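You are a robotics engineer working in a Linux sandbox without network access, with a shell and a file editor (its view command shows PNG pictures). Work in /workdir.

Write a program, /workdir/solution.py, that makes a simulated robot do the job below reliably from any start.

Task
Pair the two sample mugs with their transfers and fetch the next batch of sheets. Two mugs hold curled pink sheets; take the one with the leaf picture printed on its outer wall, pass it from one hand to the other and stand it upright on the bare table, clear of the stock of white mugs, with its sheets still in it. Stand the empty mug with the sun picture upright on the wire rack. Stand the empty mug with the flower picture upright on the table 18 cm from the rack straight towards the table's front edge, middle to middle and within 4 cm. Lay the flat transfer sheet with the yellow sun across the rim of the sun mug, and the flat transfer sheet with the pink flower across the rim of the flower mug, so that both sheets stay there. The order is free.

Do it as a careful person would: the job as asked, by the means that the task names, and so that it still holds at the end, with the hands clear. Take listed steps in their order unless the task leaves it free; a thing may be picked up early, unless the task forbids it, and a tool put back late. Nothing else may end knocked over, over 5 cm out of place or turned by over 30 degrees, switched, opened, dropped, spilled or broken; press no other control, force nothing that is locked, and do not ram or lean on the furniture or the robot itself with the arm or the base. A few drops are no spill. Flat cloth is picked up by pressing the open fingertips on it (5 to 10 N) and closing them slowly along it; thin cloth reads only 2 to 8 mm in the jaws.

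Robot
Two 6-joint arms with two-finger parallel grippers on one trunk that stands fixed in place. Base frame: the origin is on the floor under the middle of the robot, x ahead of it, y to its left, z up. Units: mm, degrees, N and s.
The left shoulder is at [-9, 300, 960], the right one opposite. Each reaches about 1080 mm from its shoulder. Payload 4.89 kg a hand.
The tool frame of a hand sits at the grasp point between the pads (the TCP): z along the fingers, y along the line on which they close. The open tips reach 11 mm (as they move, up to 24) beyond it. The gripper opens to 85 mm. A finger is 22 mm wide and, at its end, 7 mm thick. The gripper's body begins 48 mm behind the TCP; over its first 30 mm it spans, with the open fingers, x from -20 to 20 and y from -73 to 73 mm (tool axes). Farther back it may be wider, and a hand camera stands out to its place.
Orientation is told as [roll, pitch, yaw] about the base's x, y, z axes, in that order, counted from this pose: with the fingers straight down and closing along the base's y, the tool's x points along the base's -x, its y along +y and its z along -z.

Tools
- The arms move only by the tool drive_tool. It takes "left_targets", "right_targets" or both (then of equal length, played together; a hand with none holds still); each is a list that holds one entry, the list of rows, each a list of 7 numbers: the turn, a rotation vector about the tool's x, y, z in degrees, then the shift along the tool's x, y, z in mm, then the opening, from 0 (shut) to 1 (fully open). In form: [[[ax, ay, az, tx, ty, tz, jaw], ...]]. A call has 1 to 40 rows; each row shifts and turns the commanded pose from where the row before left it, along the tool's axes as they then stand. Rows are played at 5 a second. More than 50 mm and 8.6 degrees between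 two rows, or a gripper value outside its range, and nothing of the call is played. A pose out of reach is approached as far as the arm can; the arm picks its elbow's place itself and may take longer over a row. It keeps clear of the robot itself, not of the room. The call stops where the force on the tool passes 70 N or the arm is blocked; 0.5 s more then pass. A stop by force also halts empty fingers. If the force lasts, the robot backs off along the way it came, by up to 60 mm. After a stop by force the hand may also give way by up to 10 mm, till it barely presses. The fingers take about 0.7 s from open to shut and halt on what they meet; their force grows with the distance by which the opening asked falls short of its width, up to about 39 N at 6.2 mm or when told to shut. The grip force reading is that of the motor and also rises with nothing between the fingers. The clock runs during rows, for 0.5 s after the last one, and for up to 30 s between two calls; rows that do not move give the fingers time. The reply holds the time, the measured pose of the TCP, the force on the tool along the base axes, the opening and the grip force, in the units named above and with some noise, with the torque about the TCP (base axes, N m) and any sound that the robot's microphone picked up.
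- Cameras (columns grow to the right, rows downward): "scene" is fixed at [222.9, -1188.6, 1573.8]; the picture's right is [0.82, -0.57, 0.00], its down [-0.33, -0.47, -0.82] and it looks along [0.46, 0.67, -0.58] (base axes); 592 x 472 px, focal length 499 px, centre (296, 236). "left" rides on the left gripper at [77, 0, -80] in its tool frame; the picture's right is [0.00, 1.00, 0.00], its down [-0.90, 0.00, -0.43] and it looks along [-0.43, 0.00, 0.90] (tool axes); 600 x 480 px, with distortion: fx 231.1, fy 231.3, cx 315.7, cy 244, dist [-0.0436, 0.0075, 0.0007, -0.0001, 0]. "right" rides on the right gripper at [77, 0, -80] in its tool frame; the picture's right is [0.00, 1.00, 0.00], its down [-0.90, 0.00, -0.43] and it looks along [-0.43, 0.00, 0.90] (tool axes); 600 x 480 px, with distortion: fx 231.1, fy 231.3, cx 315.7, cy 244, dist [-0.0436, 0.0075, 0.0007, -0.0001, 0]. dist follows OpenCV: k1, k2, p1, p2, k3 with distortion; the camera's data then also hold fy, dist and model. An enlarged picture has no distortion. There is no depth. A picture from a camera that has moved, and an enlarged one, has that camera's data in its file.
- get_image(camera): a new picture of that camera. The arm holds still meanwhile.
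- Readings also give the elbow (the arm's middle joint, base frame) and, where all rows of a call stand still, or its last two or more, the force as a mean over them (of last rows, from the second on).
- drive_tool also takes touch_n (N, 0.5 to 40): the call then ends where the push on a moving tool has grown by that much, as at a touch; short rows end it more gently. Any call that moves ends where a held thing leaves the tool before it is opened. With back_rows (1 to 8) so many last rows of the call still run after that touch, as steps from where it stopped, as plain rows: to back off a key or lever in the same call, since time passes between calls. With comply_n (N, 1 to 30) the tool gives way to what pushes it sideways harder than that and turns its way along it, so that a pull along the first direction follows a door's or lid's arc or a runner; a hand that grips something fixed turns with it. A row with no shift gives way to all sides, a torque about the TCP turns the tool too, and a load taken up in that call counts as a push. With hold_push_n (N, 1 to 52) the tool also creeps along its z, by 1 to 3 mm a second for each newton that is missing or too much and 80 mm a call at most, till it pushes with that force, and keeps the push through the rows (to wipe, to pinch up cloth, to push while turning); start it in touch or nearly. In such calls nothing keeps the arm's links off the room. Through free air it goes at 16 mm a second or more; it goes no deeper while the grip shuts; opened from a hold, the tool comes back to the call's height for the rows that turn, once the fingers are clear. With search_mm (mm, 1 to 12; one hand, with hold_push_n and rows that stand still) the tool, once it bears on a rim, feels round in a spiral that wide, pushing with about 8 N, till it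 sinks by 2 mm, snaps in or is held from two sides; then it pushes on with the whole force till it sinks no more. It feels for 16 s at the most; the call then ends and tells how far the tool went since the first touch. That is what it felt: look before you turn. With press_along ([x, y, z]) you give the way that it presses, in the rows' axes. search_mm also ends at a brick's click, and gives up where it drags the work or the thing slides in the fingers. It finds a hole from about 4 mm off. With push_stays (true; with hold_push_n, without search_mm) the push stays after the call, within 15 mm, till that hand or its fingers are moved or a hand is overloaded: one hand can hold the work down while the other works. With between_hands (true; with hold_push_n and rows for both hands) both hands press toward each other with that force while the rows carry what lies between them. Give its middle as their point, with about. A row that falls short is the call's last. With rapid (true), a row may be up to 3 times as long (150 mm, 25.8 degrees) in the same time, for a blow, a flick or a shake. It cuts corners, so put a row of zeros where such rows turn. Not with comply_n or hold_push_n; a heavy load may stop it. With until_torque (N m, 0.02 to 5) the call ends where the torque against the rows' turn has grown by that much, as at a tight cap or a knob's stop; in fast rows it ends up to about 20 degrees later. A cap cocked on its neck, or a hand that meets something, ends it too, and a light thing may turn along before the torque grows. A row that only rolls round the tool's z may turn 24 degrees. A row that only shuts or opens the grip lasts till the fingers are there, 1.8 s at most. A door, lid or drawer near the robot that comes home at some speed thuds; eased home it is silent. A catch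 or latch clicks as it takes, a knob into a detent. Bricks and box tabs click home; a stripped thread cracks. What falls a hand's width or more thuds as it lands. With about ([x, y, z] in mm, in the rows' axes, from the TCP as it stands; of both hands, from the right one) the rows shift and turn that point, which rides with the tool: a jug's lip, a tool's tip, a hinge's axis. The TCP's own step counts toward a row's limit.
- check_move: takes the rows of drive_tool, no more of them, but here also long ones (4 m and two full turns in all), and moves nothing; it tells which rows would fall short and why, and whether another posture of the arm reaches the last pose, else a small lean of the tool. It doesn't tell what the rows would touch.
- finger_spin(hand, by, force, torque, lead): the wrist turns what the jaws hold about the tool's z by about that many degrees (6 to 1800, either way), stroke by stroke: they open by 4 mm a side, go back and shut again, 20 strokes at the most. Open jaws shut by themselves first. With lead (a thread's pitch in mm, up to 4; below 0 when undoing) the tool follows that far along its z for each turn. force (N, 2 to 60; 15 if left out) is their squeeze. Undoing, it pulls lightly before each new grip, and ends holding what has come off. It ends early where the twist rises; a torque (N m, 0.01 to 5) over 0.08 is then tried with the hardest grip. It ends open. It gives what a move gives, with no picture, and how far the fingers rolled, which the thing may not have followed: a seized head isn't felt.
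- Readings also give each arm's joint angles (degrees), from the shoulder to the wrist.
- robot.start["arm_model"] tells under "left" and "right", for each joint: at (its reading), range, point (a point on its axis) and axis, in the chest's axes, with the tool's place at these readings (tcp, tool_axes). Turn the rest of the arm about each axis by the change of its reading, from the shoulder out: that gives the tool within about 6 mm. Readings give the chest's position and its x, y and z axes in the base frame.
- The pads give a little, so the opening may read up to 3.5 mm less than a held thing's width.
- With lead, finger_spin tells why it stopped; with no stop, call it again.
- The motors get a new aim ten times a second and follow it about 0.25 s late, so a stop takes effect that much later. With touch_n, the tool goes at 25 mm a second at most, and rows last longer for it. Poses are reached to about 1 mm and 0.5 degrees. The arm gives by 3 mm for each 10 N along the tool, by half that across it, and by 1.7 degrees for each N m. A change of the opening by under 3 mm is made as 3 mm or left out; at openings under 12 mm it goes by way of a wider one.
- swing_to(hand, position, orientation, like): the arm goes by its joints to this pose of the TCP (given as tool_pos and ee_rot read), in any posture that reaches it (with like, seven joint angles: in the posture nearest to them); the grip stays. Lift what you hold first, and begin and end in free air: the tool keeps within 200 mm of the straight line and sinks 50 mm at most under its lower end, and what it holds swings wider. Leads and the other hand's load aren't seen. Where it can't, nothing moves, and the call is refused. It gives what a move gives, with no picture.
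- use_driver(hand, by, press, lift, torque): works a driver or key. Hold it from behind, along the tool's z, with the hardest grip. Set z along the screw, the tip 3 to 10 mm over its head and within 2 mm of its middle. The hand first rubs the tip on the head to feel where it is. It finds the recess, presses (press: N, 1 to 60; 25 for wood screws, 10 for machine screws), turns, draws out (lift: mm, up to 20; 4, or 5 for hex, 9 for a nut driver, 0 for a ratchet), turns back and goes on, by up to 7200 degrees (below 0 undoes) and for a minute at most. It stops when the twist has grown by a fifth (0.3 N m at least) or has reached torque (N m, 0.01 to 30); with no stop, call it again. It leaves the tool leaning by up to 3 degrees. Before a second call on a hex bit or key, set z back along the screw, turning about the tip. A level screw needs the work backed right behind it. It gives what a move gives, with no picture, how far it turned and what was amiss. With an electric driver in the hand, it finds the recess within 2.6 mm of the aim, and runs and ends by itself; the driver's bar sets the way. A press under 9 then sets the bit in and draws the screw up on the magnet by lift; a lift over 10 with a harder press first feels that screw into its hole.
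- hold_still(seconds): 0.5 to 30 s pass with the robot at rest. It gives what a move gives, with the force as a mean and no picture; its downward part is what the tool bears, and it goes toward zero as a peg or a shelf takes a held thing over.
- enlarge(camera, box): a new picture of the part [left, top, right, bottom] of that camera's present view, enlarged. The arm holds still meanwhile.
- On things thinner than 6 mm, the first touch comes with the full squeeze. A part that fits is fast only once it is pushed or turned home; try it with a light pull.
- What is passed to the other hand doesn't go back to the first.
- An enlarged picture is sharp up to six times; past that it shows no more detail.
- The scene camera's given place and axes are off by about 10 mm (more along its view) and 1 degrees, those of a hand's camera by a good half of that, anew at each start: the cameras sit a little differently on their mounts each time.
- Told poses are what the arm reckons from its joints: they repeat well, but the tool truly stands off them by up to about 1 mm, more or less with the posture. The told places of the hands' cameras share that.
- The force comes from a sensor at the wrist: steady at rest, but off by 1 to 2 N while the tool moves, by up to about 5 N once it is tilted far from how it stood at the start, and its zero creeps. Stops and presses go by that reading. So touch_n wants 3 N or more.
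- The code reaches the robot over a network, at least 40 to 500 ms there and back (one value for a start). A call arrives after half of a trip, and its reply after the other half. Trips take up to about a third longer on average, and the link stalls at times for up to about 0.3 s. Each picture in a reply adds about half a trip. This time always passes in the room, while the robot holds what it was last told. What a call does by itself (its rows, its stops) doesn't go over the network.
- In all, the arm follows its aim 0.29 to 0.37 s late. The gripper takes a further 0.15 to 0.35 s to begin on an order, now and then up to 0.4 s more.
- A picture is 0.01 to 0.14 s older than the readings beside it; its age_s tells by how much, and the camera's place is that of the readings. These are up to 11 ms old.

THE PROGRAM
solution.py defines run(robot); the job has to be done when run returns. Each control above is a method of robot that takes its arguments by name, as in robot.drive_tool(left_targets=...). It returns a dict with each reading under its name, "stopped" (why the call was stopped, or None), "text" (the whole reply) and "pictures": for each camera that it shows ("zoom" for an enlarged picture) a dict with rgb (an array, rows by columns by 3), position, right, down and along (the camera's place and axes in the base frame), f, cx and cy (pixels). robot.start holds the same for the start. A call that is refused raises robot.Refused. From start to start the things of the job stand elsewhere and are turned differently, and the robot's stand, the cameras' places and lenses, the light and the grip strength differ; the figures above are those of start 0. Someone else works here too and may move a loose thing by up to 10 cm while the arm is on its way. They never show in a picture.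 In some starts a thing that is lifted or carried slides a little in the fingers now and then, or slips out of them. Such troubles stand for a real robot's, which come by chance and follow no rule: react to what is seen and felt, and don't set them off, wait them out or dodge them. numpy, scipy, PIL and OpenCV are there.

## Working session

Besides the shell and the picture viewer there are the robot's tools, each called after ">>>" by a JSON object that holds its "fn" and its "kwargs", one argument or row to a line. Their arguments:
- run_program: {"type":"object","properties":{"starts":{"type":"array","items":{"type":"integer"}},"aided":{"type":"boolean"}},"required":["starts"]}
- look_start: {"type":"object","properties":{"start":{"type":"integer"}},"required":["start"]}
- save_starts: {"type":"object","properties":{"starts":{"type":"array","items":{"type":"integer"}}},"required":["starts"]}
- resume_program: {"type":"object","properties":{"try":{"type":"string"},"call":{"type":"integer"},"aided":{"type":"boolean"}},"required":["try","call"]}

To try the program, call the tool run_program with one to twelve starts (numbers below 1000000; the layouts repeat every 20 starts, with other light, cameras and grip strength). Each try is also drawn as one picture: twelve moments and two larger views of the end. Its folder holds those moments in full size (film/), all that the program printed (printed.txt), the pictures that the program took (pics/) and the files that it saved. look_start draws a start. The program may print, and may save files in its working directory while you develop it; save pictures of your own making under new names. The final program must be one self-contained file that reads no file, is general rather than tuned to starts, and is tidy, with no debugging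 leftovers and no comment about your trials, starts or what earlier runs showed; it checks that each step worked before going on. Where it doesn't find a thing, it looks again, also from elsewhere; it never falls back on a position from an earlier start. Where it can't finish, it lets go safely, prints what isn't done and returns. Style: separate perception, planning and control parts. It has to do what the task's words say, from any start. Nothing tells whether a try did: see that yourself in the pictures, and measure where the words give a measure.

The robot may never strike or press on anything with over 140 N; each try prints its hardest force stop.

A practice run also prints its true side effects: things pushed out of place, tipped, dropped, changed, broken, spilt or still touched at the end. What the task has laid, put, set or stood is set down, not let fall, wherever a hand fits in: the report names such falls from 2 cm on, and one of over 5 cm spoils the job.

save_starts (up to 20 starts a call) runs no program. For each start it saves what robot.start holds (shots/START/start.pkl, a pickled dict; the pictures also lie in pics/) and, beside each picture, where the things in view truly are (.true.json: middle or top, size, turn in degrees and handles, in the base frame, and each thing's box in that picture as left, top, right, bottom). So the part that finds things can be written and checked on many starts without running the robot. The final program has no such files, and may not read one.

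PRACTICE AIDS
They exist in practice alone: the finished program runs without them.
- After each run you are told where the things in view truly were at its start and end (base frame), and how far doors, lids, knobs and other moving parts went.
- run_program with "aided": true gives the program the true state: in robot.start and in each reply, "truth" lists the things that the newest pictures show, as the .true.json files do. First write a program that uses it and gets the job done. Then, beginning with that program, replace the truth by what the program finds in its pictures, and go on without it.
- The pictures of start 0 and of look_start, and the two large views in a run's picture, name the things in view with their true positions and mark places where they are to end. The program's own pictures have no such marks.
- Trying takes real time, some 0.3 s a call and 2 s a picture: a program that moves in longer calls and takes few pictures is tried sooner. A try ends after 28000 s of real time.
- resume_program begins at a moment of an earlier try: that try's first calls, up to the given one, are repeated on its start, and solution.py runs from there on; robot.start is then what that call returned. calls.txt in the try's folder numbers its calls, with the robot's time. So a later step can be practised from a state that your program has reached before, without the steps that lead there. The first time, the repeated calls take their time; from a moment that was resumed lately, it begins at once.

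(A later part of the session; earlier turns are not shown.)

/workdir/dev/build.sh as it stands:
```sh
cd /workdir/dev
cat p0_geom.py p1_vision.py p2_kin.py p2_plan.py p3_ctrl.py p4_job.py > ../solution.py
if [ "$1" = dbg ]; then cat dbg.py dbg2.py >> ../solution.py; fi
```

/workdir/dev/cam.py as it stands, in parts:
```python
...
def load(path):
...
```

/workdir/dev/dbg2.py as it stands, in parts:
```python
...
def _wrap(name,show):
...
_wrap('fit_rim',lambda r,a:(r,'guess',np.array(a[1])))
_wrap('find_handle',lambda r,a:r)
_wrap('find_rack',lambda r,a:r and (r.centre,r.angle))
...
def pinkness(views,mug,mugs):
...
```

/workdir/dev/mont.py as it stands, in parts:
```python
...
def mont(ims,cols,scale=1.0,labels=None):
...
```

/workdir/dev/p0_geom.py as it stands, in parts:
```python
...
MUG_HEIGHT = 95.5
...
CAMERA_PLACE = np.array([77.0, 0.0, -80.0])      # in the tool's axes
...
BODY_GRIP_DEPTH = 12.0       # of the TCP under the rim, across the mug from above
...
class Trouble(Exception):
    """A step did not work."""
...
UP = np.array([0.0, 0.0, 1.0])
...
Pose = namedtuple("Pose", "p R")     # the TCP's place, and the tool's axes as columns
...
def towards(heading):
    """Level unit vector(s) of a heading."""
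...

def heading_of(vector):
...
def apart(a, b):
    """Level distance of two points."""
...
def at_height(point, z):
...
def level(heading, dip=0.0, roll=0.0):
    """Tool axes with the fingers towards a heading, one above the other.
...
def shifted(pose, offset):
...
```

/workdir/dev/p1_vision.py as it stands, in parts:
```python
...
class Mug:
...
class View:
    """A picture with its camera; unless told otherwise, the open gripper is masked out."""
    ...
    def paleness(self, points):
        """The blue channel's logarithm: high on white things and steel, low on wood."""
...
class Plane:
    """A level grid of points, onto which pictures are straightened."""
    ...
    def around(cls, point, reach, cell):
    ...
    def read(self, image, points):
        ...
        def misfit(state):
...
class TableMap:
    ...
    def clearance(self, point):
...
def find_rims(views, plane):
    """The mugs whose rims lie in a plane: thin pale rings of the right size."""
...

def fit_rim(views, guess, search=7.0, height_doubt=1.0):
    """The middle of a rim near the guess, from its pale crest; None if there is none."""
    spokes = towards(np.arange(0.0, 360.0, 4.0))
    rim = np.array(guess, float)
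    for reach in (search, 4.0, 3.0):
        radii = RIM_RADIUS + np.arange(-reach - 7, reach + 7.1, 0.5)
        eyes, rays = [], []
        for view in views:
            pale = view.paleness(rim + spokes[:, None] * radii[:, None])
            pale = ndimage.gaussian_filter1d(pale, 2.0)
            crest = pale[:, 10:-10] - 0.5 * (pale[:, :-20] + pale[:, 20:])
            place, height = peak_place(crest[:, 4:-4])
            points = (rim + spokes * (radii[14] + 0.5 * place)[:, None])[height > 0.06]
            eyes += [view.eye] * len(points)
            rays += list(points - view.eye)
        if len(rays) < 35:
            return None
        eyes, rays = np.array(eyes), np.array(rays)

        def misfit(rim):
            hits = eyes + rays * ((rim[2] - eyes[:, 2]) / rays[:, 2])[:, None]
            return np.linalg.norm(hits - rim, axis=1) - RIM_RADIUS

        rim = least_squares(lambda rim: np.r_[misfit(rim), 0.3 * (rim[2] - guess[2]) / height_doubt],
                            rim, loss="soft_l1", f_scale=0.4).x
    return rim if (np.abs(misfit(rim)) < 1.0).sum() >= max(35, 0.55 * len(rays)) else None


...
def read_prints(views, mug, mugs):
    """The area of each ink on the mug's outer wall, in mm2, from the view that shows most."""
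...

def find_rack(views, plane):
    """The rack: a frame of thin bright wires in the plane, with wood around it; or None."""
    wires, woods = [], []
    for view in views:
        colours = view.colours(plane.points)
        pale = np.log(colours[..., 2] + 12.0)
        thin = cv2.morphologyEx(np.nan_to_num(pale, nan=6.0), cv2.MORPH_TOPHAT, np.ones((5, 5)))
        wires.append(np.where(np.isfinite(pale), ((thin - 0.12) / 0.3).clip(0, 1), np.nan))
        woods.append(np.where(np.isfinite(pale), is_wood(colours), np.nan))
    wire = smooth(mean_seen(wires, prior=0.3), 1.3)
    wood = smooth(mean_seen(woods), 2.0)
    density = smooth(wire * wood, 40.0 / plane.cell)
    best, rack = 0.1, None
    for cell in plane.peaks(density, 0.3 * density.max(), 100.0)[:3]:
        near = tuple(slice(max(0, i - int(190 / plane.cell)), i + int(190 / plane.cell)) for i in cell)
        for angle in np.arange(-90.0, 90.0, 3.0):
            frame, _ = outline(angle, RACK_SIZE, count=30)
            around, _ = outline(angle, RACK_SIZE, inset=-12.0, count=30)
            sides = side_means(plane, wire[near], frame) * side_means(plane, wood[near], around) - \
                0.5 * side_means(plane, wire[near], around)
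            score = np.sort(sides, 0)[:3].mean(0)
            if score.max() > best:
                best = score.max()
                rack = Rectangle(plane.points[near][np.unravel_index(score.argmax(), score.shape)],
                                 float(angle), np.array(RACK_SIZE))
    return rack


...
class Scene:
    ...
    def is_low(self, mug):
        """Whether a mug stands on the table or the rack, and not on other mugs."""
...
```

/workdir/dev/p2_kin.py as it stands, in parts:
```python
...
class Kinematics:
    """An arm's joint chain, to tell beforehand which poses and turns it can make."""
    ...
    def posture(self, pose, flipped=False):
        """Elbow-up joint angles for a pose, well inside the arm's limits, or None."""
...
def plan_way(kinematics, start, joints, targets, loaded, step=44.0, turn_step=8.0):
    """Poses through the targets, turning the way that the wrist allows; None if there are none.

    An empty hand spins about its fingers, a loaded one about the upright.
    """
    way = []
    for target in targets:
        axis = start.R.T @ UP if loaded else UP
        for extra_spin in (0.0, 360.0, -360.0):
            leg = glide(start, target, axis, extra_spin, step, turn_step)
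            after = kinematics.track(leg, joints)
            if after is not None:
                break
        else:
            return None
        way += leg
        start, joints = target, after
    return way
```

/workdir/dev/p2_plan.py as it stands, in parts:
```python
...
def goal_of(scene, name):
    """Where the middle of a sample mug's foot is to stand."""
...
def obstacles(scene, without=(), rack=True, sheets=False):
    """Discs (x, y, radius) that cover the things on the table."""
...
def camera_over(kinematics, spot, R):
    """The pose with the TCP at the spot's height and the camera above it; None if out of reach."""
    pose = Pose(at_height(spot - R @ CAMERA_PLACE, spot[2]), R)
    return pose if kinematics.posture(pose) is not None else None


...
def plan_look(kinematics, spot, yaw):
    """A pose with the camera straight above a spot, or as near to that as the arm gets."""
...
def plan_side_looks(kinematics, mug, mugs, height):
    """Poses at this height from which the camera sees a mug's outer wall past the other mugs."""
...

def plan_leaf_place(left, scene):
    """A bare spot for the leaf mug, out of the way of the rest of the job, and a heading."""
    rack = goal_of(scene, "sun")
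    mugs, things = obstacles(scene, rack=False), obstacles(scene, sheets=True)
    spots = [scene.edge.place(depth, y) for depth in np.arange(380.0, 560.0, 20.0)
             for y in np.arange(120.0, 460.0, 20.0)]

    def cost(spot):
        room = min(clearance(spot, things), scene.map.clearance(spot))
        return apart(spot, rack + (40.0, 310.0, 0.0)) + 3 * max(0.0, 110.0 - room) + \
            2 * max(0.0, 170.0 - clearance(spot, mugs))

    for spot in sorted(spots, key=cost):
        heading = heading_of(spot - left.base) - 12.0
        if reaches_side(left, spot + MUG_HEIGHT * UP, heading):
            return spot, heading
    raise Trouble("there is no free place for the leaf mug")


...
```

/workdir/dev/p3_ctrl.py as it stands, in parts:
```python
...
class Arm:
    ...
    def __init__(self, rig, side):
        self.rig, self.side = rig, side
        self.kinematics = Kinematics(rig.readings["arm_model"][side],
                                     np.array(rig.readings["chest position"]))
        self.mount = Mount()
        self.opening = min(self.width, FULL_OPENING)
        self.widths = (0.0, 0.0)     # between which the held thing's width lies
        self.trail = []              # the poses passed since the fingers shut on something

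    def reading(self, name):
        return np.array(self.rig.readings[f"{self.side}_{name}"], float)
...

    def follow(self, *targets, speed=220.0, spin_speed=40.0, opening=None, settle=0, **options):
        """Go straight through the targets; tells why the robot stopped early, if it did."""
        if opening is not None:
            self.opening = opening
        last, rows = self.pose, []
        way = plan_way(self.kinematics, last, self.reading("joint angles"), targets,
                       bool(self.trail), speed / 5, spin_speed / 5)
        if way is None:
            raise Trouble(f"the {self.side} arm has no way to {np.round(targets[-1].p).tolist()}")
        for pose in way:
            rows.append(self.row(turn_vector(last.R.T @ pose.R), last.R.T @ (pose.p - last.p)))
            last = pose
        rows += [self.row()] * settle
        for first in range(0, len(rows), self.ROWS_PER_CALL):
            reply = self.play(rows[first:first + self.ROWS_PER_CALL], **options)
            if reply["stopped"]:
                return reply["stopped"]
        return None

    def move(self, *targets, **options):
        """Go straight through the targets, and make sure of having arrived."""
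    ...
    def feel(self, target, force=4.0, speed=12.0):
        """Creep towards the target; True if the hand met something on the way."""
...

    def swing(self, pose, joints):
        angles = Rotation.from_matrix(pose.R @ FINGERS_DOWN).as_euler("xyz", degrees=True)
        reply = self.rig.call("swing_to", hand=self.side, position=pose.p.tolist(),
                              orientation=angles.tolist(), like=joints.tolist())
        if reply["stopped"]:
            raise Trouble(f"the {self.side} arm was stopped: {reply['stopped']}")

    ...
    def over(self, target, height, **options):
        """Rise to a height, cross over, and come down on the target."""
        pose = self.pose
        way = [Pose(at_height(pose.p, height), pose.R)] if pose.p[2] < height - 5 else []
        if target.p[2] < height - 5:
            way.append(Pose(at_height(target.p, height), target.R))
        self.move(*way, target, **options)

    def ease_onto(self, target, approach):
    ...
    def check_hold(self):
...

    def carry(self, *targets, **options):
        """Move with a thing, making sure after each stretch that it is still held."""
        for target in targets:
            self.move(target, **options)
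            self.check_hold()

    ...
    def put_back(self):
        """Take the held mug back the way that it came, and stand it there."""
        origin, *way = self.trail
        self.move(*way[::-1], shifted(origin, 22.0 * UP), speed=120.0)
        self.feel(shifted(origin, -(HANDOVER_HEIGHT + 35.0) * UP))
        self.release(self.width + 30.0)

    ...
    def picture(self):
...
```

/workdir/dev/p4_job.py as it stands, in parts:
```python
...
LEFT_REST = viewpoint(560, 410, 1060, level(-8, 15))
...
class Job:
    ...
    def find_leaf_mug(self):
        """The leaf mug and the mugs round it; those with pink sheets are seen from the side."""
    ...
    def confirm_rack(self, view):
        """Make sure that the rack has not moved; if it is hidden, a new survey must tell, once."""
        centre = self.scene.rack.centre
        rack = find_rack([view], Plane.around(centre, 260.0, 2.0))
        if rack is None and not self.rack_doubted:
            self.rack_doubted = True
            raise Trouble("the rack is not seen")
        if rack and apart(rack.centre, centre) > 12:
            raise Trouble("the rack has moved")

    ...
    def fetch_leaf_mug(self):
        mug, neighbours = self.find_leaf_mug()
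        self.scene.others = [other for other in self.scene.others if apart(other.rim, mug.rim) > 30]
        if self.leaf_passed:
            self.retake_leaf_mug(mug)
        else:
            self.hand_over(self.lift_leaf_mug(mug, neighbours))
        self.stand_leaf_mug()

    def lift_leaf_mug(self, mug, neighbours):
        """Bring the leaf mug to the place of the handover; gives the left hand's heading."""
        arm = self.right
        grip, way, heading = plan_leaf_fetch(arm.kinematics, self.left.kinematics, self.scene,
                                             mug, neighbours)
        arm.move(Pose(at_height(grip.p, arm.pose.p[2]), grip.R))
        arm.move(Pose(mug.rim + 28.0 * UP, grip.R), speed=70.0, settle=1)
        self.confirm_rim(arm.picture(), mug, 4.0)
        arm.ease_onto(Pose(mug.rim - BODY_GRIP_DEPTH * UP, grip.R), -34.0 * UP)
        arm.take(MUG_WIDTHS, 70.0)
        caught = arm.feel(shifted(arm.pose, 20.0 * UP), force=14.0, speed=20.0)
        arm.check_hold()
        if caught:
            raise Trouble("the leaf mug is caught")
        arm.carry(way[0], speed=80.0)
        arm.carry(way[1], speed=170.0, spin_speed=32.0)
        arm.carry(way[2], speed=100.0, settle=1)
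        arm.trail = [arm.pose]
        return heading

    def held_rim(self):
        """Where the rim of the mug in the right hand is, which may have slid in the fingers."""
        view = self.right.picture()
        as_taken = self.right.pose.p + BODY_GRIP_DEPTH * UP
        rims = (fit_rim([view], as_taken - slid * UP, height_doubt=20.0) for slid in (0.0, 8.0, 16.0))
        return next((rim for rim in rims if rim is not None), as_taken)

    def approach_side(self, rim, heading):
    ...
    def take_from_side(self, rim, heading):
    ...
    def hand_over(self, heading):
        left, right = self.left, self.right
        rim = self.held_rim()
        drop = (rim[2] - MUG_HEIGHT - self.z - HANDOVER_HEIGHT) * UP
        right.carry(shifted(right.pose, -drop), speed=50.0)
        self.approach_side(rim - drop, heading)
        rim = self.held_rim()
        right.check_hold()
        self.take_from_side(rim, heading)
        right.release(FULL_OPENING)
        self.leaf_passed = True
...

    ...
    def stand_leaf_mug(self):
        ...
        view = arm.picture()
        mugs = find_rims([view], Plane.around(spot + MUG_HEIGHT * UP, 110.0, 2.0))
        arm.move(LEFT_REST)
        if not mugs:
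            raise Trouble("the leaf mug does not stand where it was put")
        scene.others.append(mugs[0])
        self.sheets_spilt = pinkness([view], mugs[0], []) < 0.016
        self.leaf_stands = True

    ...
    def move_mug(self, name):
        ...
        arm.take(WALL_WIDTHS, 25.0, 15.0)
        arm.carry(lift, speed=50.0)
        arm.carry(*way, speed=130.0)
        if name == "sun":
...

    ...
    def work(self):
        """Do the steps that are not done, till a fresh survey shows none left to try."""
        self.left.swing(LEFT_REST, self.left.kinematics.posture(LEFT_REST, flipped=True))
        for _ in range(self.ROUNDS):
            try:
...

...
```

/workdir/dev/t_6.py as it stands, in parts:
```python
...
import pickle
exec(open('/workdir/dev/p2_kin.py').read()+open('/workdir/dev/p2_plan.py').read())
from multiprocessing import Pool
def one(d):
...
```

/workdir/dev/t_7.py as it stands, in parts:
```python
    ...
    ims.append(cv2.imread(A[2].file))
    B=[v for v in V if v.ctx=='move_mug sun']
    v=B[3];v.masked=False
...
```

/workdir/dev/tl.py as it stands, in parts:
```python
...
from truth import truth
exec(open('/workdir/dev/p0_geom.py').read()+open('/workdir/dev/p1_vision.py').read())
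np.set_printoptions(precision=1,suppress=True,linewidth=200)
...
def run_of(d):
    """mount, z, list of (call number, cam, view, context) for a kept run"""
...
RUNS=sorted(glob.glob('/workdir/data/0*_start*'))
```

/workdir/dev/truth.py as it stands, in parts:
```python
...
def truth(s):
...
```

View /workdir/v/a.png

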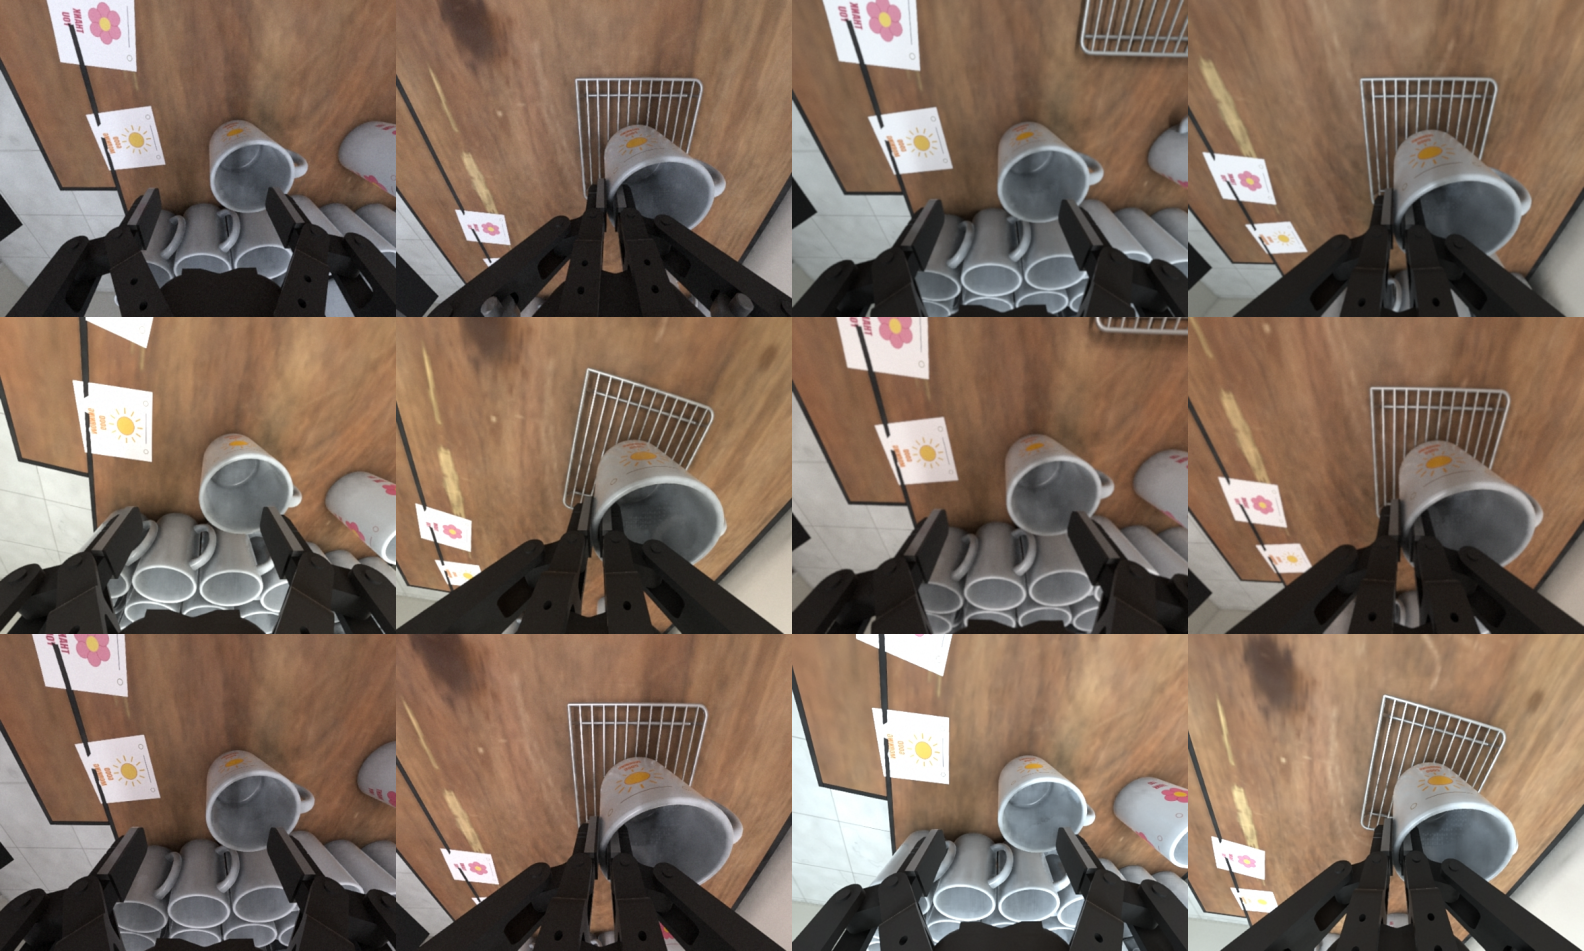

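```bash
cd /workdir/dev && cat > t_9.py <<'E'
from tl import *
for d in RUNS[1:]:
    try: z,vs=run_of(d)
    except Exception as e: print(d,e);continue
    v=[v for v in vs if v.cam=='left']
    if not v: continue
    v=v[0];h=heading_of(v.tool.R[:,2]);spot=at_height(v.tool.p+60*towards(h),z+MUG_HEIGHT)
    out=[]
    for dz in(0,-5,5):
        pl=Plane.around(spot+dz*UP,110.,2.);r=find_rims([v],pl);out.append((round(r[0].strength,2),round(apart(r[0].rim,spot))) if r else None)
    m=Mug(spot)
    print(d[-13:],spot,out,int(read_prints([v],m,[])['leaf']),round(pinkness([v],m,[]),3),fit_rim([v],spot) is not None)
E
python3 t_9.py
```

```text
ta/010_start1 [785.4 179.9 856. ] [(0.64, 10), (0.6, 6), (0.53, 12)] 121 -0.038 True
a/010_start10 [835.  241.  855.5] [(0.64, 10), (0.55, 7), (0.59, 12)] 134 -0.06 True
ta/010_start2 [784.6 279.3 855.8] [(0.48, 13), (0.64, 12), None] 0 -0.036 False
ta/010_start3 [784.5 340.1 855.6] [(0.36, 3), (0.28, 14), (0.55, 2)] 235 0.047 True
ta/010_start4 [805.7 140.7 855.6] [(0.64, 2), (0.61, 4), (0.51, 6)] 197 0.053 True
ta/010_start8 [715.5 240.  855. ] [(0.59, 8), (0.67, 13), (0.39, 4)] 37 0.028 True
/011_start111 [784.4 280.8 855.9] [(0.54, 4), (0.64, 4), (0.26, 7)] 205 0.063 True
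/011_start132 [764.8 320.1 855.4] [(0.62, 13), (0.59, 10), (0.55, 16)] 54 -0.068 False
/011_start153 [734.5 119.5 855.5] [(0.62, 4), (0.64, 9), (0.51, 3)] 109 0.002 True
/011_start174 [733.7 179.  855.9] [(0.59, 2), (0.64, 3), (0.36, 6)] 168 0.038 True
a/011_start25 [785.5 218.6 856.8] [(0.44, 10), (0.62, 9), None] 0 -0.042 True
a/011_start46 [785.5 200.7 855.2] [(0.62, 11), (0.67, 8), (0.43, 16)] 0 -0.072 False
a/011_start89 [786.2 199.2 855.2] [(0.48, 3), (0.63, 2), None] 0 0.045 True
/012_start215 [745.8 259.3 854.9] [(0.44, 8), (0.62, 6), None] 151 -0.069 True
/012_start236 [736.7 119.  854.3] [(0.66, 7), (0.53, 4), (0.62, 10)] 109 -0.06 True
/012_start257 [726.5 321.2 855.6] [(0.63, 14), (0.5, 12), (0.59, 18)] 46 -0.065 False
013_start1000 [786.9 140.  856.2] [None, (0.42, 4), None] 130 0.021 True
013_start1021 [782.9 181.7 855.3] [(0.5, 7), (0.64, 10), None] 109 0.022 True
013_start1042 [745.3 260.6 855.6] [(0.62, 4), (0.43, 6), (0.63, 2)] 235 0.061 True
013_start1063 [726.3 340.9 854.1] [(0.63, 4), (0.57, 4), (0.58, 4)] 142 0.051 True
013_start1084 [804.9 138.4 855.7] [(0.61, 6), (0.64, 4), (0.42, 10)] 226 -0.04 True
013_start1105 [786.7 217.9 854.2] [(0.59, 3), (0.64, 6), (0.39, 4)] 142 0.034 True
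013_start1126 [784.6 201.6 855.9] [(0.63, 4), (0.61, 6), (0.53, 4)] 205 0.04 True
/013_start278 [726.6 400.5 855.4] [(0.38, 6), (0.6, 2), None] 63 -0.066 True
/013_start327 [784.4 121.6 856.3] [(0.66, 6), (0.6, 4), (0.55, 8)] 172 -0.032 True
/013_start354 [735.4 180.4 855.3] [(0.65, 6), (0.63, 10), (0.51, 4)] 147 0.052 True
/013_start368 [716.4 239.9 856.4] [(0.64, 4), (0.61, 8), (0.54, 2)] 205 0.051 True
```

```bash
cd /workdir/dev && cat > t_9.py <<'E'
from tl import *
for d in RUNS[1:]:
    z,vs=run_of(d)
    v=[v for v in vs if v.cam=='left']
    if not v: continue
    v=v[0];h=heading_of(v.tool.R[:,2]);spot=at_height(v.tool.p+60*towards(h),z+MUG_HEIGHT)
    rs=[r for dz in(-10,-5,0,5) for r in find_rims([v],Plane.around(spot+dz*UP,110.,2.)) if apart(r.rim,spot)<35]
    m=max(rs,key=lambda m:m.strength)
    print(d[-13:],round(m.strength,2),m.rim-spot,round(pinkness([v],m,[]),3),int(read_prints([v],m,[])['leaf']),[l.strip() for l in open(d+'/log.txt') if l.startswith('# pinkness')])
E
python3 t_9.py; grep -B3 -A6 "confirm_rack\|# find_rack None" /workdir/data/013_start278/log.txt | cut -c1-150 | head -30
```

```text
ta/010_start1 0.64 [-10.   0.   0.] 0.053 142 []
a/010_start10 0.64 [-10.  -2.   0.] 0.058 134 []
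ta/010_start2 0.64 [-2. 12. -5.] 0.052 0 []
ta/010_start3 0.55 [ 0. -2.  5.] 0.058 260 []
ta/010_start4 0.64 [0. 2. 0.] 0.056 231 []
ta/010_start8 0.67 [12. -4. -5.] 0.054 163 []
/011_start111 0.64 [ 2. -4. -5.] 0.062 210 []
/011_start132 0.62 [-12.   6.   0.] 0.058 138 []
/011_start153 0.64 [ 4. -8. -5.] 0.048 100 []
/011_start174 0.64 [ 2.  2. -5.] 0.052 205 []
a/011_start25 0.65 [  0.   6. -10.] 0.057 0 []
a/011_start46 0.67 [-6.  6. -5.] 0.046 0 []
a/011_start89 0.64 [  4.  -2. -10.] 0.055 0 []
/012_start215 0.67 [  0.   4. -10.] 0.057 268 ['# pinkness 0.027']
/012_start236 0.66 [-4.  6.  0.] 0.061 134 ['# pinkness 0.06']
/012_start257 0.63 [-14.   2.   0.] 0.06 159 ['# pinkness 0.06']
013_start1000 0.63 [  8.   0. -10.] 0.044 184 []
013_start1021 0.67 [ 12.   0. -10.] 0.056 222 ['# pinkness 0.03']
013_start1042 0.63 [0. 2. 5.] 0.051 235 ['# pinkness 0.055']
013_start1063 0.63 [2. 4. 0.] 0.055 168 ['# pinkness 0.052']
013_start1084 0.64 [-4. -2. -5.] 0.063 268 ['# pinkness 0.053']
013_start1105 0.64 [ 6.  2. -5.] 0.05 226 ['# pinkness 0.038']
013_start1126 0.63 [4. 2. 0.] 0.054 268 ['# pinkness 0.055']
/013_start278 0.68 [  0.   0. -10.] 0.059 79 ['# pinkness 0.02']
/013_start327 0.66 [-6. -2.  0.] 0.055 189 ['# pinkness 0.055']
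/013_start354 0.65 [6. 2. 0.] 0.056 302 ['# pinkness 0.054']
/013_start368 0.64 [4. 0. 0.] 0.042 281 ['# pinkness 0.039']
59 t=141.4 r p=[592.7, -292.3, 890.5] r=[-0.2, -0.1, -89.9] F=[-0.2, -1.0, -4.1] M=[0.13, 0.1, 0.0] w=6.1 g=21.3 
60 t=145.6 r p=[713.0, 86.3, 891.4] r=[0.4, 0.1, -90.0] F=[-0.2, 0.2, -3.0] M=[-0.04, 0.11, 0.0] w=6.1 g=21.3 
61 get_image {'camera': 'right'}
# find_rack None
# !!!! move_mug the rack is not seen
# >>>> clear_hands
62 t=153.5 r p=[590.8, -308.7, 870.4] r=[-0.4, 0.2, -90.1] F=[-0.1, 0.0, -4.0] M=[0.01, 0.12, 0.01] w=6.1 g=21.0 
63 t=156.8 r p=[590.1, -308.5, 847.2] r=[-0.2, 0.2, -90.1] F=[0.1, 0.0, -1.2] M=[0.0, 0.03, 0.0] w=6.1 g=21.6 ["stopped in row 13 (right hand): the fo
64 t=159.0 r p=[591.1, -308.8, 847.6] r=[-0.2, 0.3, -90.1] F=[0.14, -0.16, -0.28] M=[0.01, 0.02, 0.0] w=36.4 g=0.1 
65 t=161.0 r p=[590.6, -308.7, 887.9] r=[-0.1, 0.2, -90.1] F=[-0.1, -0.5, -0.8] M=[0.08, 0.0, -0.01] w=36.4 g=0.1 
```

```bash
cd /workdir/dev && cat > t_9.py <<'E'
from tl import *
src=open('p1_vision.py').read().replace("    return rack\n","    rack_best[0]=best\n    return rack\n").replace("best, rack = 0.1, None","best, rack = 0.0, None")
rack_best=[0];exec(src)
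ims=[]
for d in RUNS[-15:]:
    z,vs=run_of(d)
    L=open(d+'/log.txt').read()
    c=np.array([float(x) for x in re.search(r'find_rack \(array\(\[(.*?)\]',L)[1].split(',')])
    m=[v for v in vs if v.ctx=='move_mug sun' and v.tool.p[2]<900 and apart(v.tool.p,c)<60]
    for v in m:
        v.masked=False
        r=find_rack([v],Plane.around(c,260.,2.));print(d[-10:],round(rack_best[0],2),r and (r.centre-c,r.angle))
        if '278' in d: ims.append(v.file)
cv2.imwrite('/workdir/v/a.png',mont(ims,2,1))
E
python3 t_9.py
```

```text
2_start215 0.14 (array([0., 2., 0.]), 0.0)
2_start236 0.18 (array([0., 0., 0.]), 0.0)
2_start257 0.15 (array([0., 0., 0.]), 0.0)
_start1021 0.16 (array([2., 0., 0.]), 0.0)
_start1042 0.16 (array([0., 2., 0.]), 0.0)
_start1063 0.12 (array([0., 2., 0.]), 0.0)
_start1084 0.13 (array([2., 0., 0.]), 0.0)
_start1105 0.13 (array([ 0., -2.,  0.]), 0.0)
_start1126 0.12 (array([2., 0., 0.]), 0.0)
3_start278 0.1 (array([2., 2., 0.]), 0.0)
3_start278 0.11 (array([2., 2., 0.]), 0.0)
3_start299 0.1 (array([2., 2., 0.]), 0.0)
3_start327 0.15 (array([2., 2., 0.]), 0.0)
3_start354 0.14 (array([2., 2., 0.]), 0.0)
3_start368 0.13 (array([0., 2., 0.]), 0.0)
```

View /workdir/v/a.png

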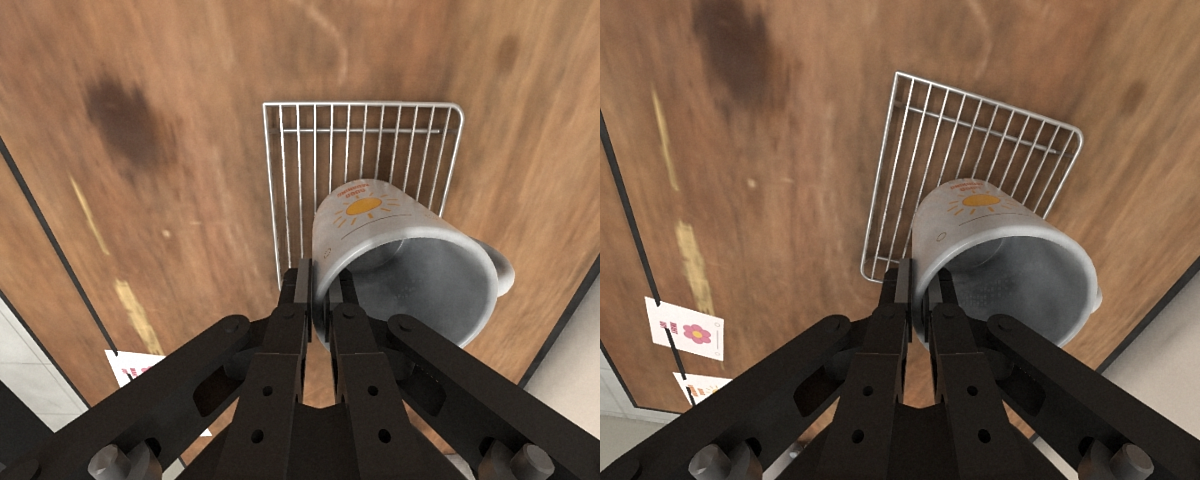

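```bash
cd /workdir/dev && python3 - <<'E'
def sub(f,a,b):
    s=open(f).read();assert s.count(a)==1,(f,a,s.count(a));open(f,'w').write(s.replace(a,b))
# perception
sub('p1_vision.py','''def fit_rim(views, guess, search=7.0, height_doubt=1.0):
    """The middle of a rim near the guess, from its pale crest; None if there is none."""
    spokes = towards(np.arange(0.0, 360.0, 4.0))
    rim = np.array(guess, float)
    for reach in (search, 4.0, 3.0):''','''def find_rim_near(view, guess):
    """The mug near the guess, in the view of a camera that is not calibrated; or None."""
    mugs = [mug for error in (-10.0, -5.0, 0.0, 5.0)
            for mug in find_rims([view], Plane.around(guess + error * UP, 110.0, 2.0))
            if apart(mug.rim, guess) < 40]
    return max(mugs, key=lambda mug: mug.strength, default=None)


def fit_rim(views, guess):
    """The middle of a rim near the guess, from its pale crest; None if there is none."""
    spokes = towards(np.arange(0.0, 360.0, 4.0))
    rim = np.array(guess, float)
    for reach in (7.0, 4.0, 3.0):''')
sub('p1_vision.py','''        rim = least_squares(lambda rim: np.r_[misfit(rim), 0.3 * (rim[2] - guess[2]) / height_doubt],
                            rim, loss="soft_l1", f_scale=0.4).x
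    return rim if (np.abs(misfit(rim)) < 1.0).sum() >= max(35, 0.55 * len(rays)) else None
''','''        rim = least_squares(lambda rim: np.r_[misfit(rim), 0.3 * (rim[2] - guess[2])],
                            rim, loss="soft_l1", f_scale=0.4).x
    return rim if (np.abs(misfit(rim)) < 1.0).sum() >= max(35, 0.55 * len(rays)) else None


def find_slide(first, later, rim):
    """How far a held mug, whose rim is known in the first view, has slid down by the later one."""
    mouth = rim + np.arange(20.0, 41.0)[:, None, None] * towards(np.arange(0.0, 360.0, 2.0))
    pale = first.paleness(mouth)
    clear_of_fingers = ndimage.minimum_filter(pale, (3, 7)) > np.nanpercentile(pale, 95) - 1.3

    def pattern(view, points):
        carried = view.told.p + (points - first.told.p) @ first.told.R @ view.told.R.T
        pale = view.paleness(carried)
        detail = np.nan_to_num(pale - ndimage.gaussian_filter1d(pale, 4.0, axis=0)) * clear_of_fingers
        return detail / (np.linalg.norm(detail) + 1e-9)

    as_taken = pattern(first, mouth)
    return max(np.arange(-2.0, 32.0), key=lambda slide: (as_taken * pattern(later, mouth - slide * UP)).sum())
''')
sub('p1_vision.py','def find_rack(views, plane):','def find_rack(views, plane, least=0.1):')
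sub('p1_vision.py','best, rack = 0.1, None','best, rack = least, None')
# planning
sub('p2_plan.py','''    """The pose with the TCP at the spot's height and the camera above it; None if out of reach."""
    pose = Pose(at_height(spot - R @ CAMERA_PLACE, spot[2]), R)
    return pose if kinematics.posture(pose) is not None else None
''','''    """The pose with the TCP at the spot's height and the camera above it, with room to rise."""
    pose = Pose(at_height(spot - R @ CAMERA_PLACE, spot[2]), R)
    reachable = all(kinematics.posture(shifted(pose, rise * UP)) is not None for rise in (0.0, 60.0))
    return pose if reachable else None
''')
sub('p2_plan.py','''def plan_leaf_place(left, scene):''','''def stands_aside(scene, mug):
    """Whether a mug stands clear of the other things and out of the way of the job."""
    return scene.is_low(mug) and apart(mug.rim, goal_of(scene, "flower")) > 220 and \\
        clearance(mug.rim, obstacles(scene, without=[mug], sheets=True)) > 90


def plan_leaf_place(left, scene):''')
sub('p2_kin.py','''    return way


''','''    return way


def ways_over(kinematics, start, target, height):
    """Ways that rise to a height, cross over and come down; the later ones keep nearer the arm."""
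    for give in (0.0, 60.0, 160.0):
        way = []
        for pose in (start, target):
            inward = towards(heading_of(kinematics.base - pose.p))
            if pose.p[2] < height - 5 or give:
                way.append(Pose(at_height(pose.p + give * inward, height), pose.R))
        yield [*way, target]


''')
# control
sub('p3_ctrl.py','''    def follow(self, *targets, speed=220.0''','''    def way_through(self, targets, *steps):
        return plan_way(self.kinematics, self.pose, self.reading("joint angles"), targets,
                        bool(self.trail), *steps)

    def follow(self, *targets, speed=220.0''')
sub('p3_ctrl.py','''        way = plan_way(self.kinematics, last, self.reading("joint angles"), targets,
                       bool(self.trail), speed / 5, spin_speed / 5)
''','''        way = self.way_through(targets, speed / 5, spin_speed / 5)
''')
sub('p3_ctrl.py','''    def swing(self, pose, joints):
        angles =''','''    def swing(self, pose):
        """Go by the joints; the left wrist is kept flipped, so that its fingers can lie level."""
        joints = self.kinematics.posture(pose, flipped=self.side == "left")
        if joints is None:
            raise Trouble(f"the {self.side} arm cannot reach {np.round(pose.p).tolist()}")
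        angles =''')
sub('p3_ctrl.py','''        """Rise to a height, cross over, and come down on the target."""
        pose = self.pose
        way = [Pose(at_height(pose.p, height), pose.R)] if pose.p[2] < height - 5 else []
        if target.p[2] < height - 5:
            way.append(Pose(at_height(target.p, height), target.R))
        self.move(*way, target, **options)
''','''        """Rise to a height, cross over, and come down on the target."""
        way = next(filter(self.way_through, ways_over(self.kinematics, self.pose, target, height)), None)
        if way is None:
            self.swing(target)
        self.move(*(way or [target]), **options)
''')
sub('p3_ctrl.py','''        self.trail = []              # the poses passed since the fingers shut on something
''','''        self.trail = []              # the poses passed since the fingers shut on something
        self.as_taken = None         # a view of the held mug before it was lifted, and its rim
''')
sub('p3_ctrl.py','''    def carry(self, *targets, **options):''','''    def note_mug(self, rim):
        self.as_taken = (self.picture(), rim)

    def slide(self):
        """How far the held mug has slid down in the fingers since it was noted."""
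        self.check_hold()
        view, rim = self.as_taken
        return find_slide(view, self.picture(), rim)

    def check_slide(self, limit):
        if self.slide() > limit:
            raise Trouble("the mug has slid in the fingers")

    def carry(self, *targets, **options):''')
sub('p3_ctrl.py','''        self.move(*way[::-1], shifted(origin, 22.0 * UP), speed=120.0)
''','''        if way:
            self.move(*way[::-1], shifted(origin, 26.0 * UP), speed=120.0)
''')
# job
sub('p4_job.py','''        rack = find_rack([view], Plane.around(centre, 260.0, 2.0))
''','''        rack = find_rack([view], Plane.around(centre, 260.0, 2.0), least=0.06)
''')
sub('p4_job.py','''        mug, neighbours = self.find_leaf_mug()
''','''        mug, neighbours = self.find_leaf_mug()
        if self.leaf_passed and stands_aside(self.scene, mug):
            self.leaf_stands = True
            return
''')
sub('p4_job.py','''        caught = arm.feel(shifted(arm.pose, 20.0 * UP), force=14.0, speed=20.0)
        arm.check_hold()
        if caught:
            raise Trouble("the leaf mug is caught")
        arm.carry(way[0], speed=80.0)
''','''        arm.note_mug(mug.rim)
        caught = arm.feel(shifted(arm.pose, 20.0 * UP), force=14.0, speed=20.0)
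        arm.check_slide(9.0)
        if caught:
            raise Trouble("the leaf mug is caught")
        arm.carry(way[0], speed=80.0)
        arm.check_slide(11.0)
''')
sub('p4_job.py','''        view = self.right.picture()
        as_taken = self.right.pose.p + BODY_GRIP_DEPTH * UP
        rims = (fit_rim([view], as_taken - slid * UP, height_doubt=20.0) for slid in (0.0, 8.0, 16.0))
        return next((rim for rim in rims if rim is not None), as_taken)
''','''        return self.right.pose.p + (BODY_GRIP_DEPTH - self.right.slide()) * UP
''')
sub('p4_job.py','''        rim = self.held_rim()
        right.check_hold()
        self.take_from_side(rim, heading)
''','''        self.take_from_side(self.held_rim(), heading)
''')
sub('p4_job.py','''        mugs = find_rims([view], Plane.around(spot + MUG_HEIGHT * UP, 110.0, 2.0))
        arm.move(LEFT_REST)
        if not mugs:
            raise Trouble("the leaf mug does not stand where it was put")
        scene.others.append(mugs[0])
        self.sheets_spilt = pinkness([view], mugs[0], []) < 0.016
''','''        mug = find_rim_near(view, spot + MUG_HEIGHT * UP)
        arm.move(LEFT_REST)
        if mug is None:
            raise Trouble("the leaf mug does not stand where it was put")
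        scene.others.append(mug)
        self.sheets_spilt = pinkness([view], mug, []) < 0.016
''')
sub('p4_job.py','''        arm.carry(lift, speed=50.0)
''','''        arm.note_mug(mug.rim)
        arm.carry(lift, speed=50.0)
        arm.check_slide(13.0)
''')
sub('p4_job.py','self.left.swing(LEFT_REST, self.left.kinematics.posture(LEFT_REST, flipped=True))','self.left.swing(LEFT_REST)')
sub('dbg2.py',"_wrap('find_handle'","_wrap('find_slide',lambda r,a:r)\n_wrap('find_rim_near',lambda r,a:r)\n_wrap('find_handle'")
E
cat t_6.py
```

```text
from tl import *
import pickle
exec(open('/workdir/dev/p2_kin.py').read()+open('/workdir/dev/p2_plan.py').read())
from multiprocessing import Pool
def one(d):
    out=[]
    s=int(d.split('start')[-1])%20
    st=pickle.load(open(f'/workdir/shots/{s}/start.pkl','rb'))
    R,L=(Kinematics(st['arm_model'][h],np.array(st['chest position'])) for h in('right','left'))
    z,V=run_of(d);sh=shift_of(d);T=truth(s)
    t=time.time()
    sc=Scene(V[:6],z,None)
    out.append(f'{d[-12:]} miss {sc.missing()} t={time.time()-t:.1f} tableholders {[(m.rim.round(),round(pinkness(V[:6],m,sc.others),3)) for m in find_holders(V[:6],sc.others)]} strays {[(m.rim-sh).astype(int).tolist() for m in sc.strays()]}')
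    for n in('sun','flower'):
        m=sc.mugs.get(n);tt=T.get(n+' mug')
        if m is None or tt is None: continue
        top=[v for v in V if v.ctx.startswith(('move_mug','slide')) and apart(v.eye,m.rim)<40 and v.eye[2]>1050][:1]
        out.append(f'   {n} err {(m.rim-tm(T,n+" mug"))[:2].round(1)} h {wrap(m.handle-tt["yaw"]):.0f} top {top and wrap(find_handle(top,m,sc.others)-tt["yaw"])}')
    S=[v for v in V if v.ctx=='fetch_leaf_mug'][:2]
    mugs=find_stock(S,(380.,-1250.),(1120.,-420.),z)
    H=find_holders(S,mugs)
    out.append(f'   holders {[((m.rim-sh).astype(int).tolist(),round(pinkness(S,m,mugs),3)) for m in H]}')
    leaf=min(mugs,key=lambda m:np.linalg.norm(m.rim-sh-[816,-838,951]))
    out.append(f'   side {[[(p.p-sh).astype(int).tolist() for p in plan_side_looks(R,m,mugs,max(z+241,m.rim[2]+75))] for m in H]}')
    leaf.handle=128.
    t=time.time()
    grip,way,heading=plan_leaf_fetch(R,L,sc,leaf,[m for m in mugs if m is not leaf])
    look=plan_look(R,at_height(leaf.rim,leaf.rim[2]+75),0.)
    out.append(f'   grip h {heading_of(grip.R[:,2]):.0f} q7 {R.posture(grip)[6]:.0f} look q7 {R.posture(look)[6]:.0f} off {apart(look.p+look.R@CAMERA_PLACE,leaf.rim):.0f} give {way[-1].p.round()} q7 {R.posture(way[-1])[6]:.0f} L {heading} place {plan_leaf_place(L,sc)[0].round()} t={time.time()-t:.1f}')
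    return '\n'.join(out)
if __name__=='__main__':
    with Pool(4) as p:
        for o in p.imap(one,RUNS): print(o)
```

```bash
cd /workdir/dev && cat > t_10.py <<'E'
from tl import *
import pickle
exec(open('/workdir/dev/p2_kin.py').read()+open('/workdir/dev/p2_plan.py').read())
for s in range(20):
    st=pickle.load(open(f'/workdir/shots/{s}/start.pkl','rb'))
    R,L=(Kinematics(st['arm_model'][h],np.array(st['chest position'])) for h in('right','left'))
    T=truth(s);sh=np.array(T['sun transfer sheet']['centre'])-[470,-350,760]
    leaf=Mug(np.array([816,-838,951.])+sh);oth=Mug(np.array([738,-820,951.])+sh)
    def off(p,z,yaw):
        l=plan_look(R,at_height(p,z),yaw);return int(apart(l.p+l.R@CAMERA_PLACE,p)),int(np.degrees(np.arccos(-l.R[2,2])))
    rack=[np.array(t['centre']) for n,t in T.items() if 'rack' in n]
    print(s,sh,'leaf',off(leaf.rim,1026,heading_of(leaf.rim-R.base)-150),[len(plan_side_looks(R,m,[leaf,oth],1026.)) for m in(leaf,oth)],'flower',off(np.array([830,-360,0])+sh,1000,0),
      rack and (rack[0],off(rack[0],1000,0),off(rack[0],1000,-60),off(rack[0]-[180,0,0],1000,-60)))
z,vs=run_of('/workdir/data/013_start299');m=vs[0].mount
L=[l for l in open('/workdir/runs/014_start299/printed.txt')]
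V=[View(load(f),m,masked=False) for f in sorted(glob.glob('/workdir/runs/014_start299/pics/*.png'))]
p=np.array([868.2,-837.1,951.4]);t=time.time()
print([find_slide(V[2],v,p) for v in V],time.time()-t)
E
python3 t_10.py
```

```text
Traceback (most recent call last):
  File "/workdir/dev/t_10.py", line 11, in <module>
    rack=[np.array(t['centre']) for n,t in T.items() if 'rack' in n]
                   ~^^^^^^^^^^
KeyError: 'centre'
```

```bash
cd /workdir/dev && sed -i "s/rack=\[np.array(t\['centre'\]) for n,t in T.items() if 'rack' in n\]/rack=[np.array(t.get('centre') or t.get('top') or t.get('top_centre')) for n,t in T.items() if 'rack' in n]/" t_10.py && python3 -c "
from truth import truth
print([(n,t) for n,t in truth(0).items() if 'rack' in n])" && python3 t_10.py
```

```text
[('cooling rack', {'name': 'cooling rack', 'top': [750.0, -161.0, 780.0], 'size': [176.0, 150.0], 'yaw': -90.0}), ('wire cooling rack', {'name': 'wire cooling rack', 'centre': [750.0, -161.0, 770.0], 'size': [180.0, 155.0, 21.0], 'yaw': -90.0, 'tilt': 0, 'foot_top_z': [760.0, 781.0], 'box': [216, 204, 294, 252]})]
0 [  0. -50.   0.] leaf (0, 28) [2, 3] flower (0, 0) (array([ 750., -161.,  780.]), (0, 0), (0, 0), (0, 0))
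1 [0. 0. 0.] leaf (0, 0) [2, 3] flower (0, 0) (array([ 745., -132.,  780.]), (0, 0), (0, 0), (0, 0))
2 [0. 0. 0.] leaf (0, 0) [2, 3] flower (0, 0) (array([761., -26., 780.]), (0, 0), (0, 0), (0, 0))
3 [0. 0. 0.] leaf (0, 0) [2, 3] flower (0, 0) (array([758.,  30., 780.]), (0, 0), (0, 0), (0, 0))/workdir/dev/t_10.py:10: RuntimeWarning: invalid value encountered in arccos
  l=plan_look(R,at_height(p,z),yaw);return int(apart(l.p+l.R@CAMERA_PLACE,p)),int(np.degrees(np.arccos(-l.R[2,2])))
Traceback (most recent call last):
  File "/workdir/dev/t_10.py", line 12, in <module>
    print(s,sh,'leaf',off(leaf.rim,1026,heading_of(leaf.rim-R.base)-150),[len(plan_side_looks(R,m,[leaf,oth],1026.)) for m in(leaf,oth)],'flower',off(np.array([830,-360,0])+sh,1000,0),
                      ~~~^^^^^^^^^^^^^^^^^^^^^^^^^^^^^^^^^^^^^^^^^^^^^^^
  File "/workdir/dev/t_10.py", line 10, in off
    l=plan_look(R,at_height(p,z),yaw);return int(apart(l.p+l.R@CAMERA_PLACE,p)),int(np.degrees(np.arccos(-l.R[2,2])))
                                                                                ~~~^^^^^^^^^^^^^^^^^^^^^^^^^^^^^^^^^^
ValueError: cannot convert float NaN to integer
```

```bash
cd /workdir/dev && sed -i "s/np.arccos(-l.R\[2,2\])/np.arccos(min(1,-l.R[2,2]))/" t_10.py && python3 t_10.py
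```

```text
0 [  0. -50.   0.] leaf (0, 28) [2, 3] flower (0, 0) (array([ 750., -161.,  780.]), (0, 0), (0, 0), (0, 0))
1 [0. 0. 0.] leaf (0, 0) [2, 3] flower (0, 0) (array([ 745., -132.,  780.]), (0, 0), (0, 0), (0, 0))
2 [0. 0. 0.] leaf (0, 0) [2, 3] flower (0, 0) (array([761., -26., 780.]), (0, 0), (0, 0), (0, 0))
3 [0. 0. 0.] leaf (0, 0) [2, 3] flower (0, 0) (array([758.,  30., 780.]), (0, 0), (0, 0), (0, 0))
4 [0. 0. 0.] leaf (0, 0) [2, 3] flower (0, 0) (array([ 768., -166.,  780.]), (0, 0), (0, 0), (0, 0))
5 [ 0. 50.  0.] leaf (0, 0) [2, 3] flower (0, 0) (array([756., -93., 780.]), (0, 0), (0, 0), (0, 0))
6 [ 0. 50.  0.] leaf (0, 0) [2, 3] flower (0, 0) (array([ 741., -109.,  780.]), (0, 0), (0, 0), (0, 0))
7 [  0. -50.   0.] leaf (0, 27) [2, 3] flower (0, 0) (array([ 737., -184.,  780.]), (0, 0), (0, 0), (0, 0))
8 [-50.  50.   0.] leaf (0, 0) [2, 3] flower (0, 0) (array([680., -75., 780.]), (0, 0), (0, 0), (0, 0))
9 [0. 0. 0.] leaf (0, 0) [2, 3] flower (0, 0) (array([ 739., -113.,  780.]), (0, 0), (0, 0), (0, 0))
10 [ 50. -50.   0.] leaf (0, 27) [2, 3] flower (0, 0) (array([792., -68., 780.]), (0, 0), (0, 0), (0, 0))
11 [0. 0. 0.] leaf (0, 0) [2, 3] flower (0, 0) (array([755., -31., 780.]), (0, 0), (0, 0), (0, 0))
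12 [0. 0. 0.] leaf (0, 0) [2, 3] flower (0, 0) (array([732.,  10., 780.]), (0, 0), (0, 0), (0, 0))
13 [-50. -50.   0.] leaf (0, 0) [2, 3] flower (0, 0) (array([ 696., -217.,  780.]), (0, 0), (0, 0), (0, 0))
14 [-50.   0.   0.] leaf (0, 0) [2, 3] flower (0, 0) (array([ 695., -133.,  780.]), (0, 0), (0, 0), (0, 0))
15 [0. 0. 0.] leaf (0, 0) [2, 3] flower (0, 0) (array([749., -35., 780.]), (0, 0), (0, 0), (0, 0))
16 [-50. -50.   0.] leaf (0, 0) [2, 3] flower (0, 0) (array([ 700., -209.,  780.]), (0, 0), (0, 0), (0, 0))
17 [0. 0. 0.] leaf (0, 0) [2, 3] flower (0, 0) (array([745.,   5., 780.]), (0, 0), (0, 0), (0, 0))
18 [ 0. 50.  0.] leaf (0, 0) [2, 3] flower (0, 0) (array([750.,  87., 780.]), (0, 0), (0, 0), (0, 0))
19 [50.  0.  0.] leaf (0, 28) [2, 3] flower (0, 0) (array([ 789., -155.,  780.]), (0, 0), (0, 0), (0, 0))
[np.float64(20.0), np.float64(20.0), np.float64(0.0), np.float64(0.0), np.float64(0.0), np.float64(0.0), np.float64(3.0), np.float64(3.0), np.float64(3.0), np.float64(3.0), np.float64(3.0)] 0.22908616065979004
```

```bash
cd /workdir && bash dev/build.sh dbg && python3 -c "import ast;ast.parse(open('solution.py').read())"
```

```text
(no output)
```

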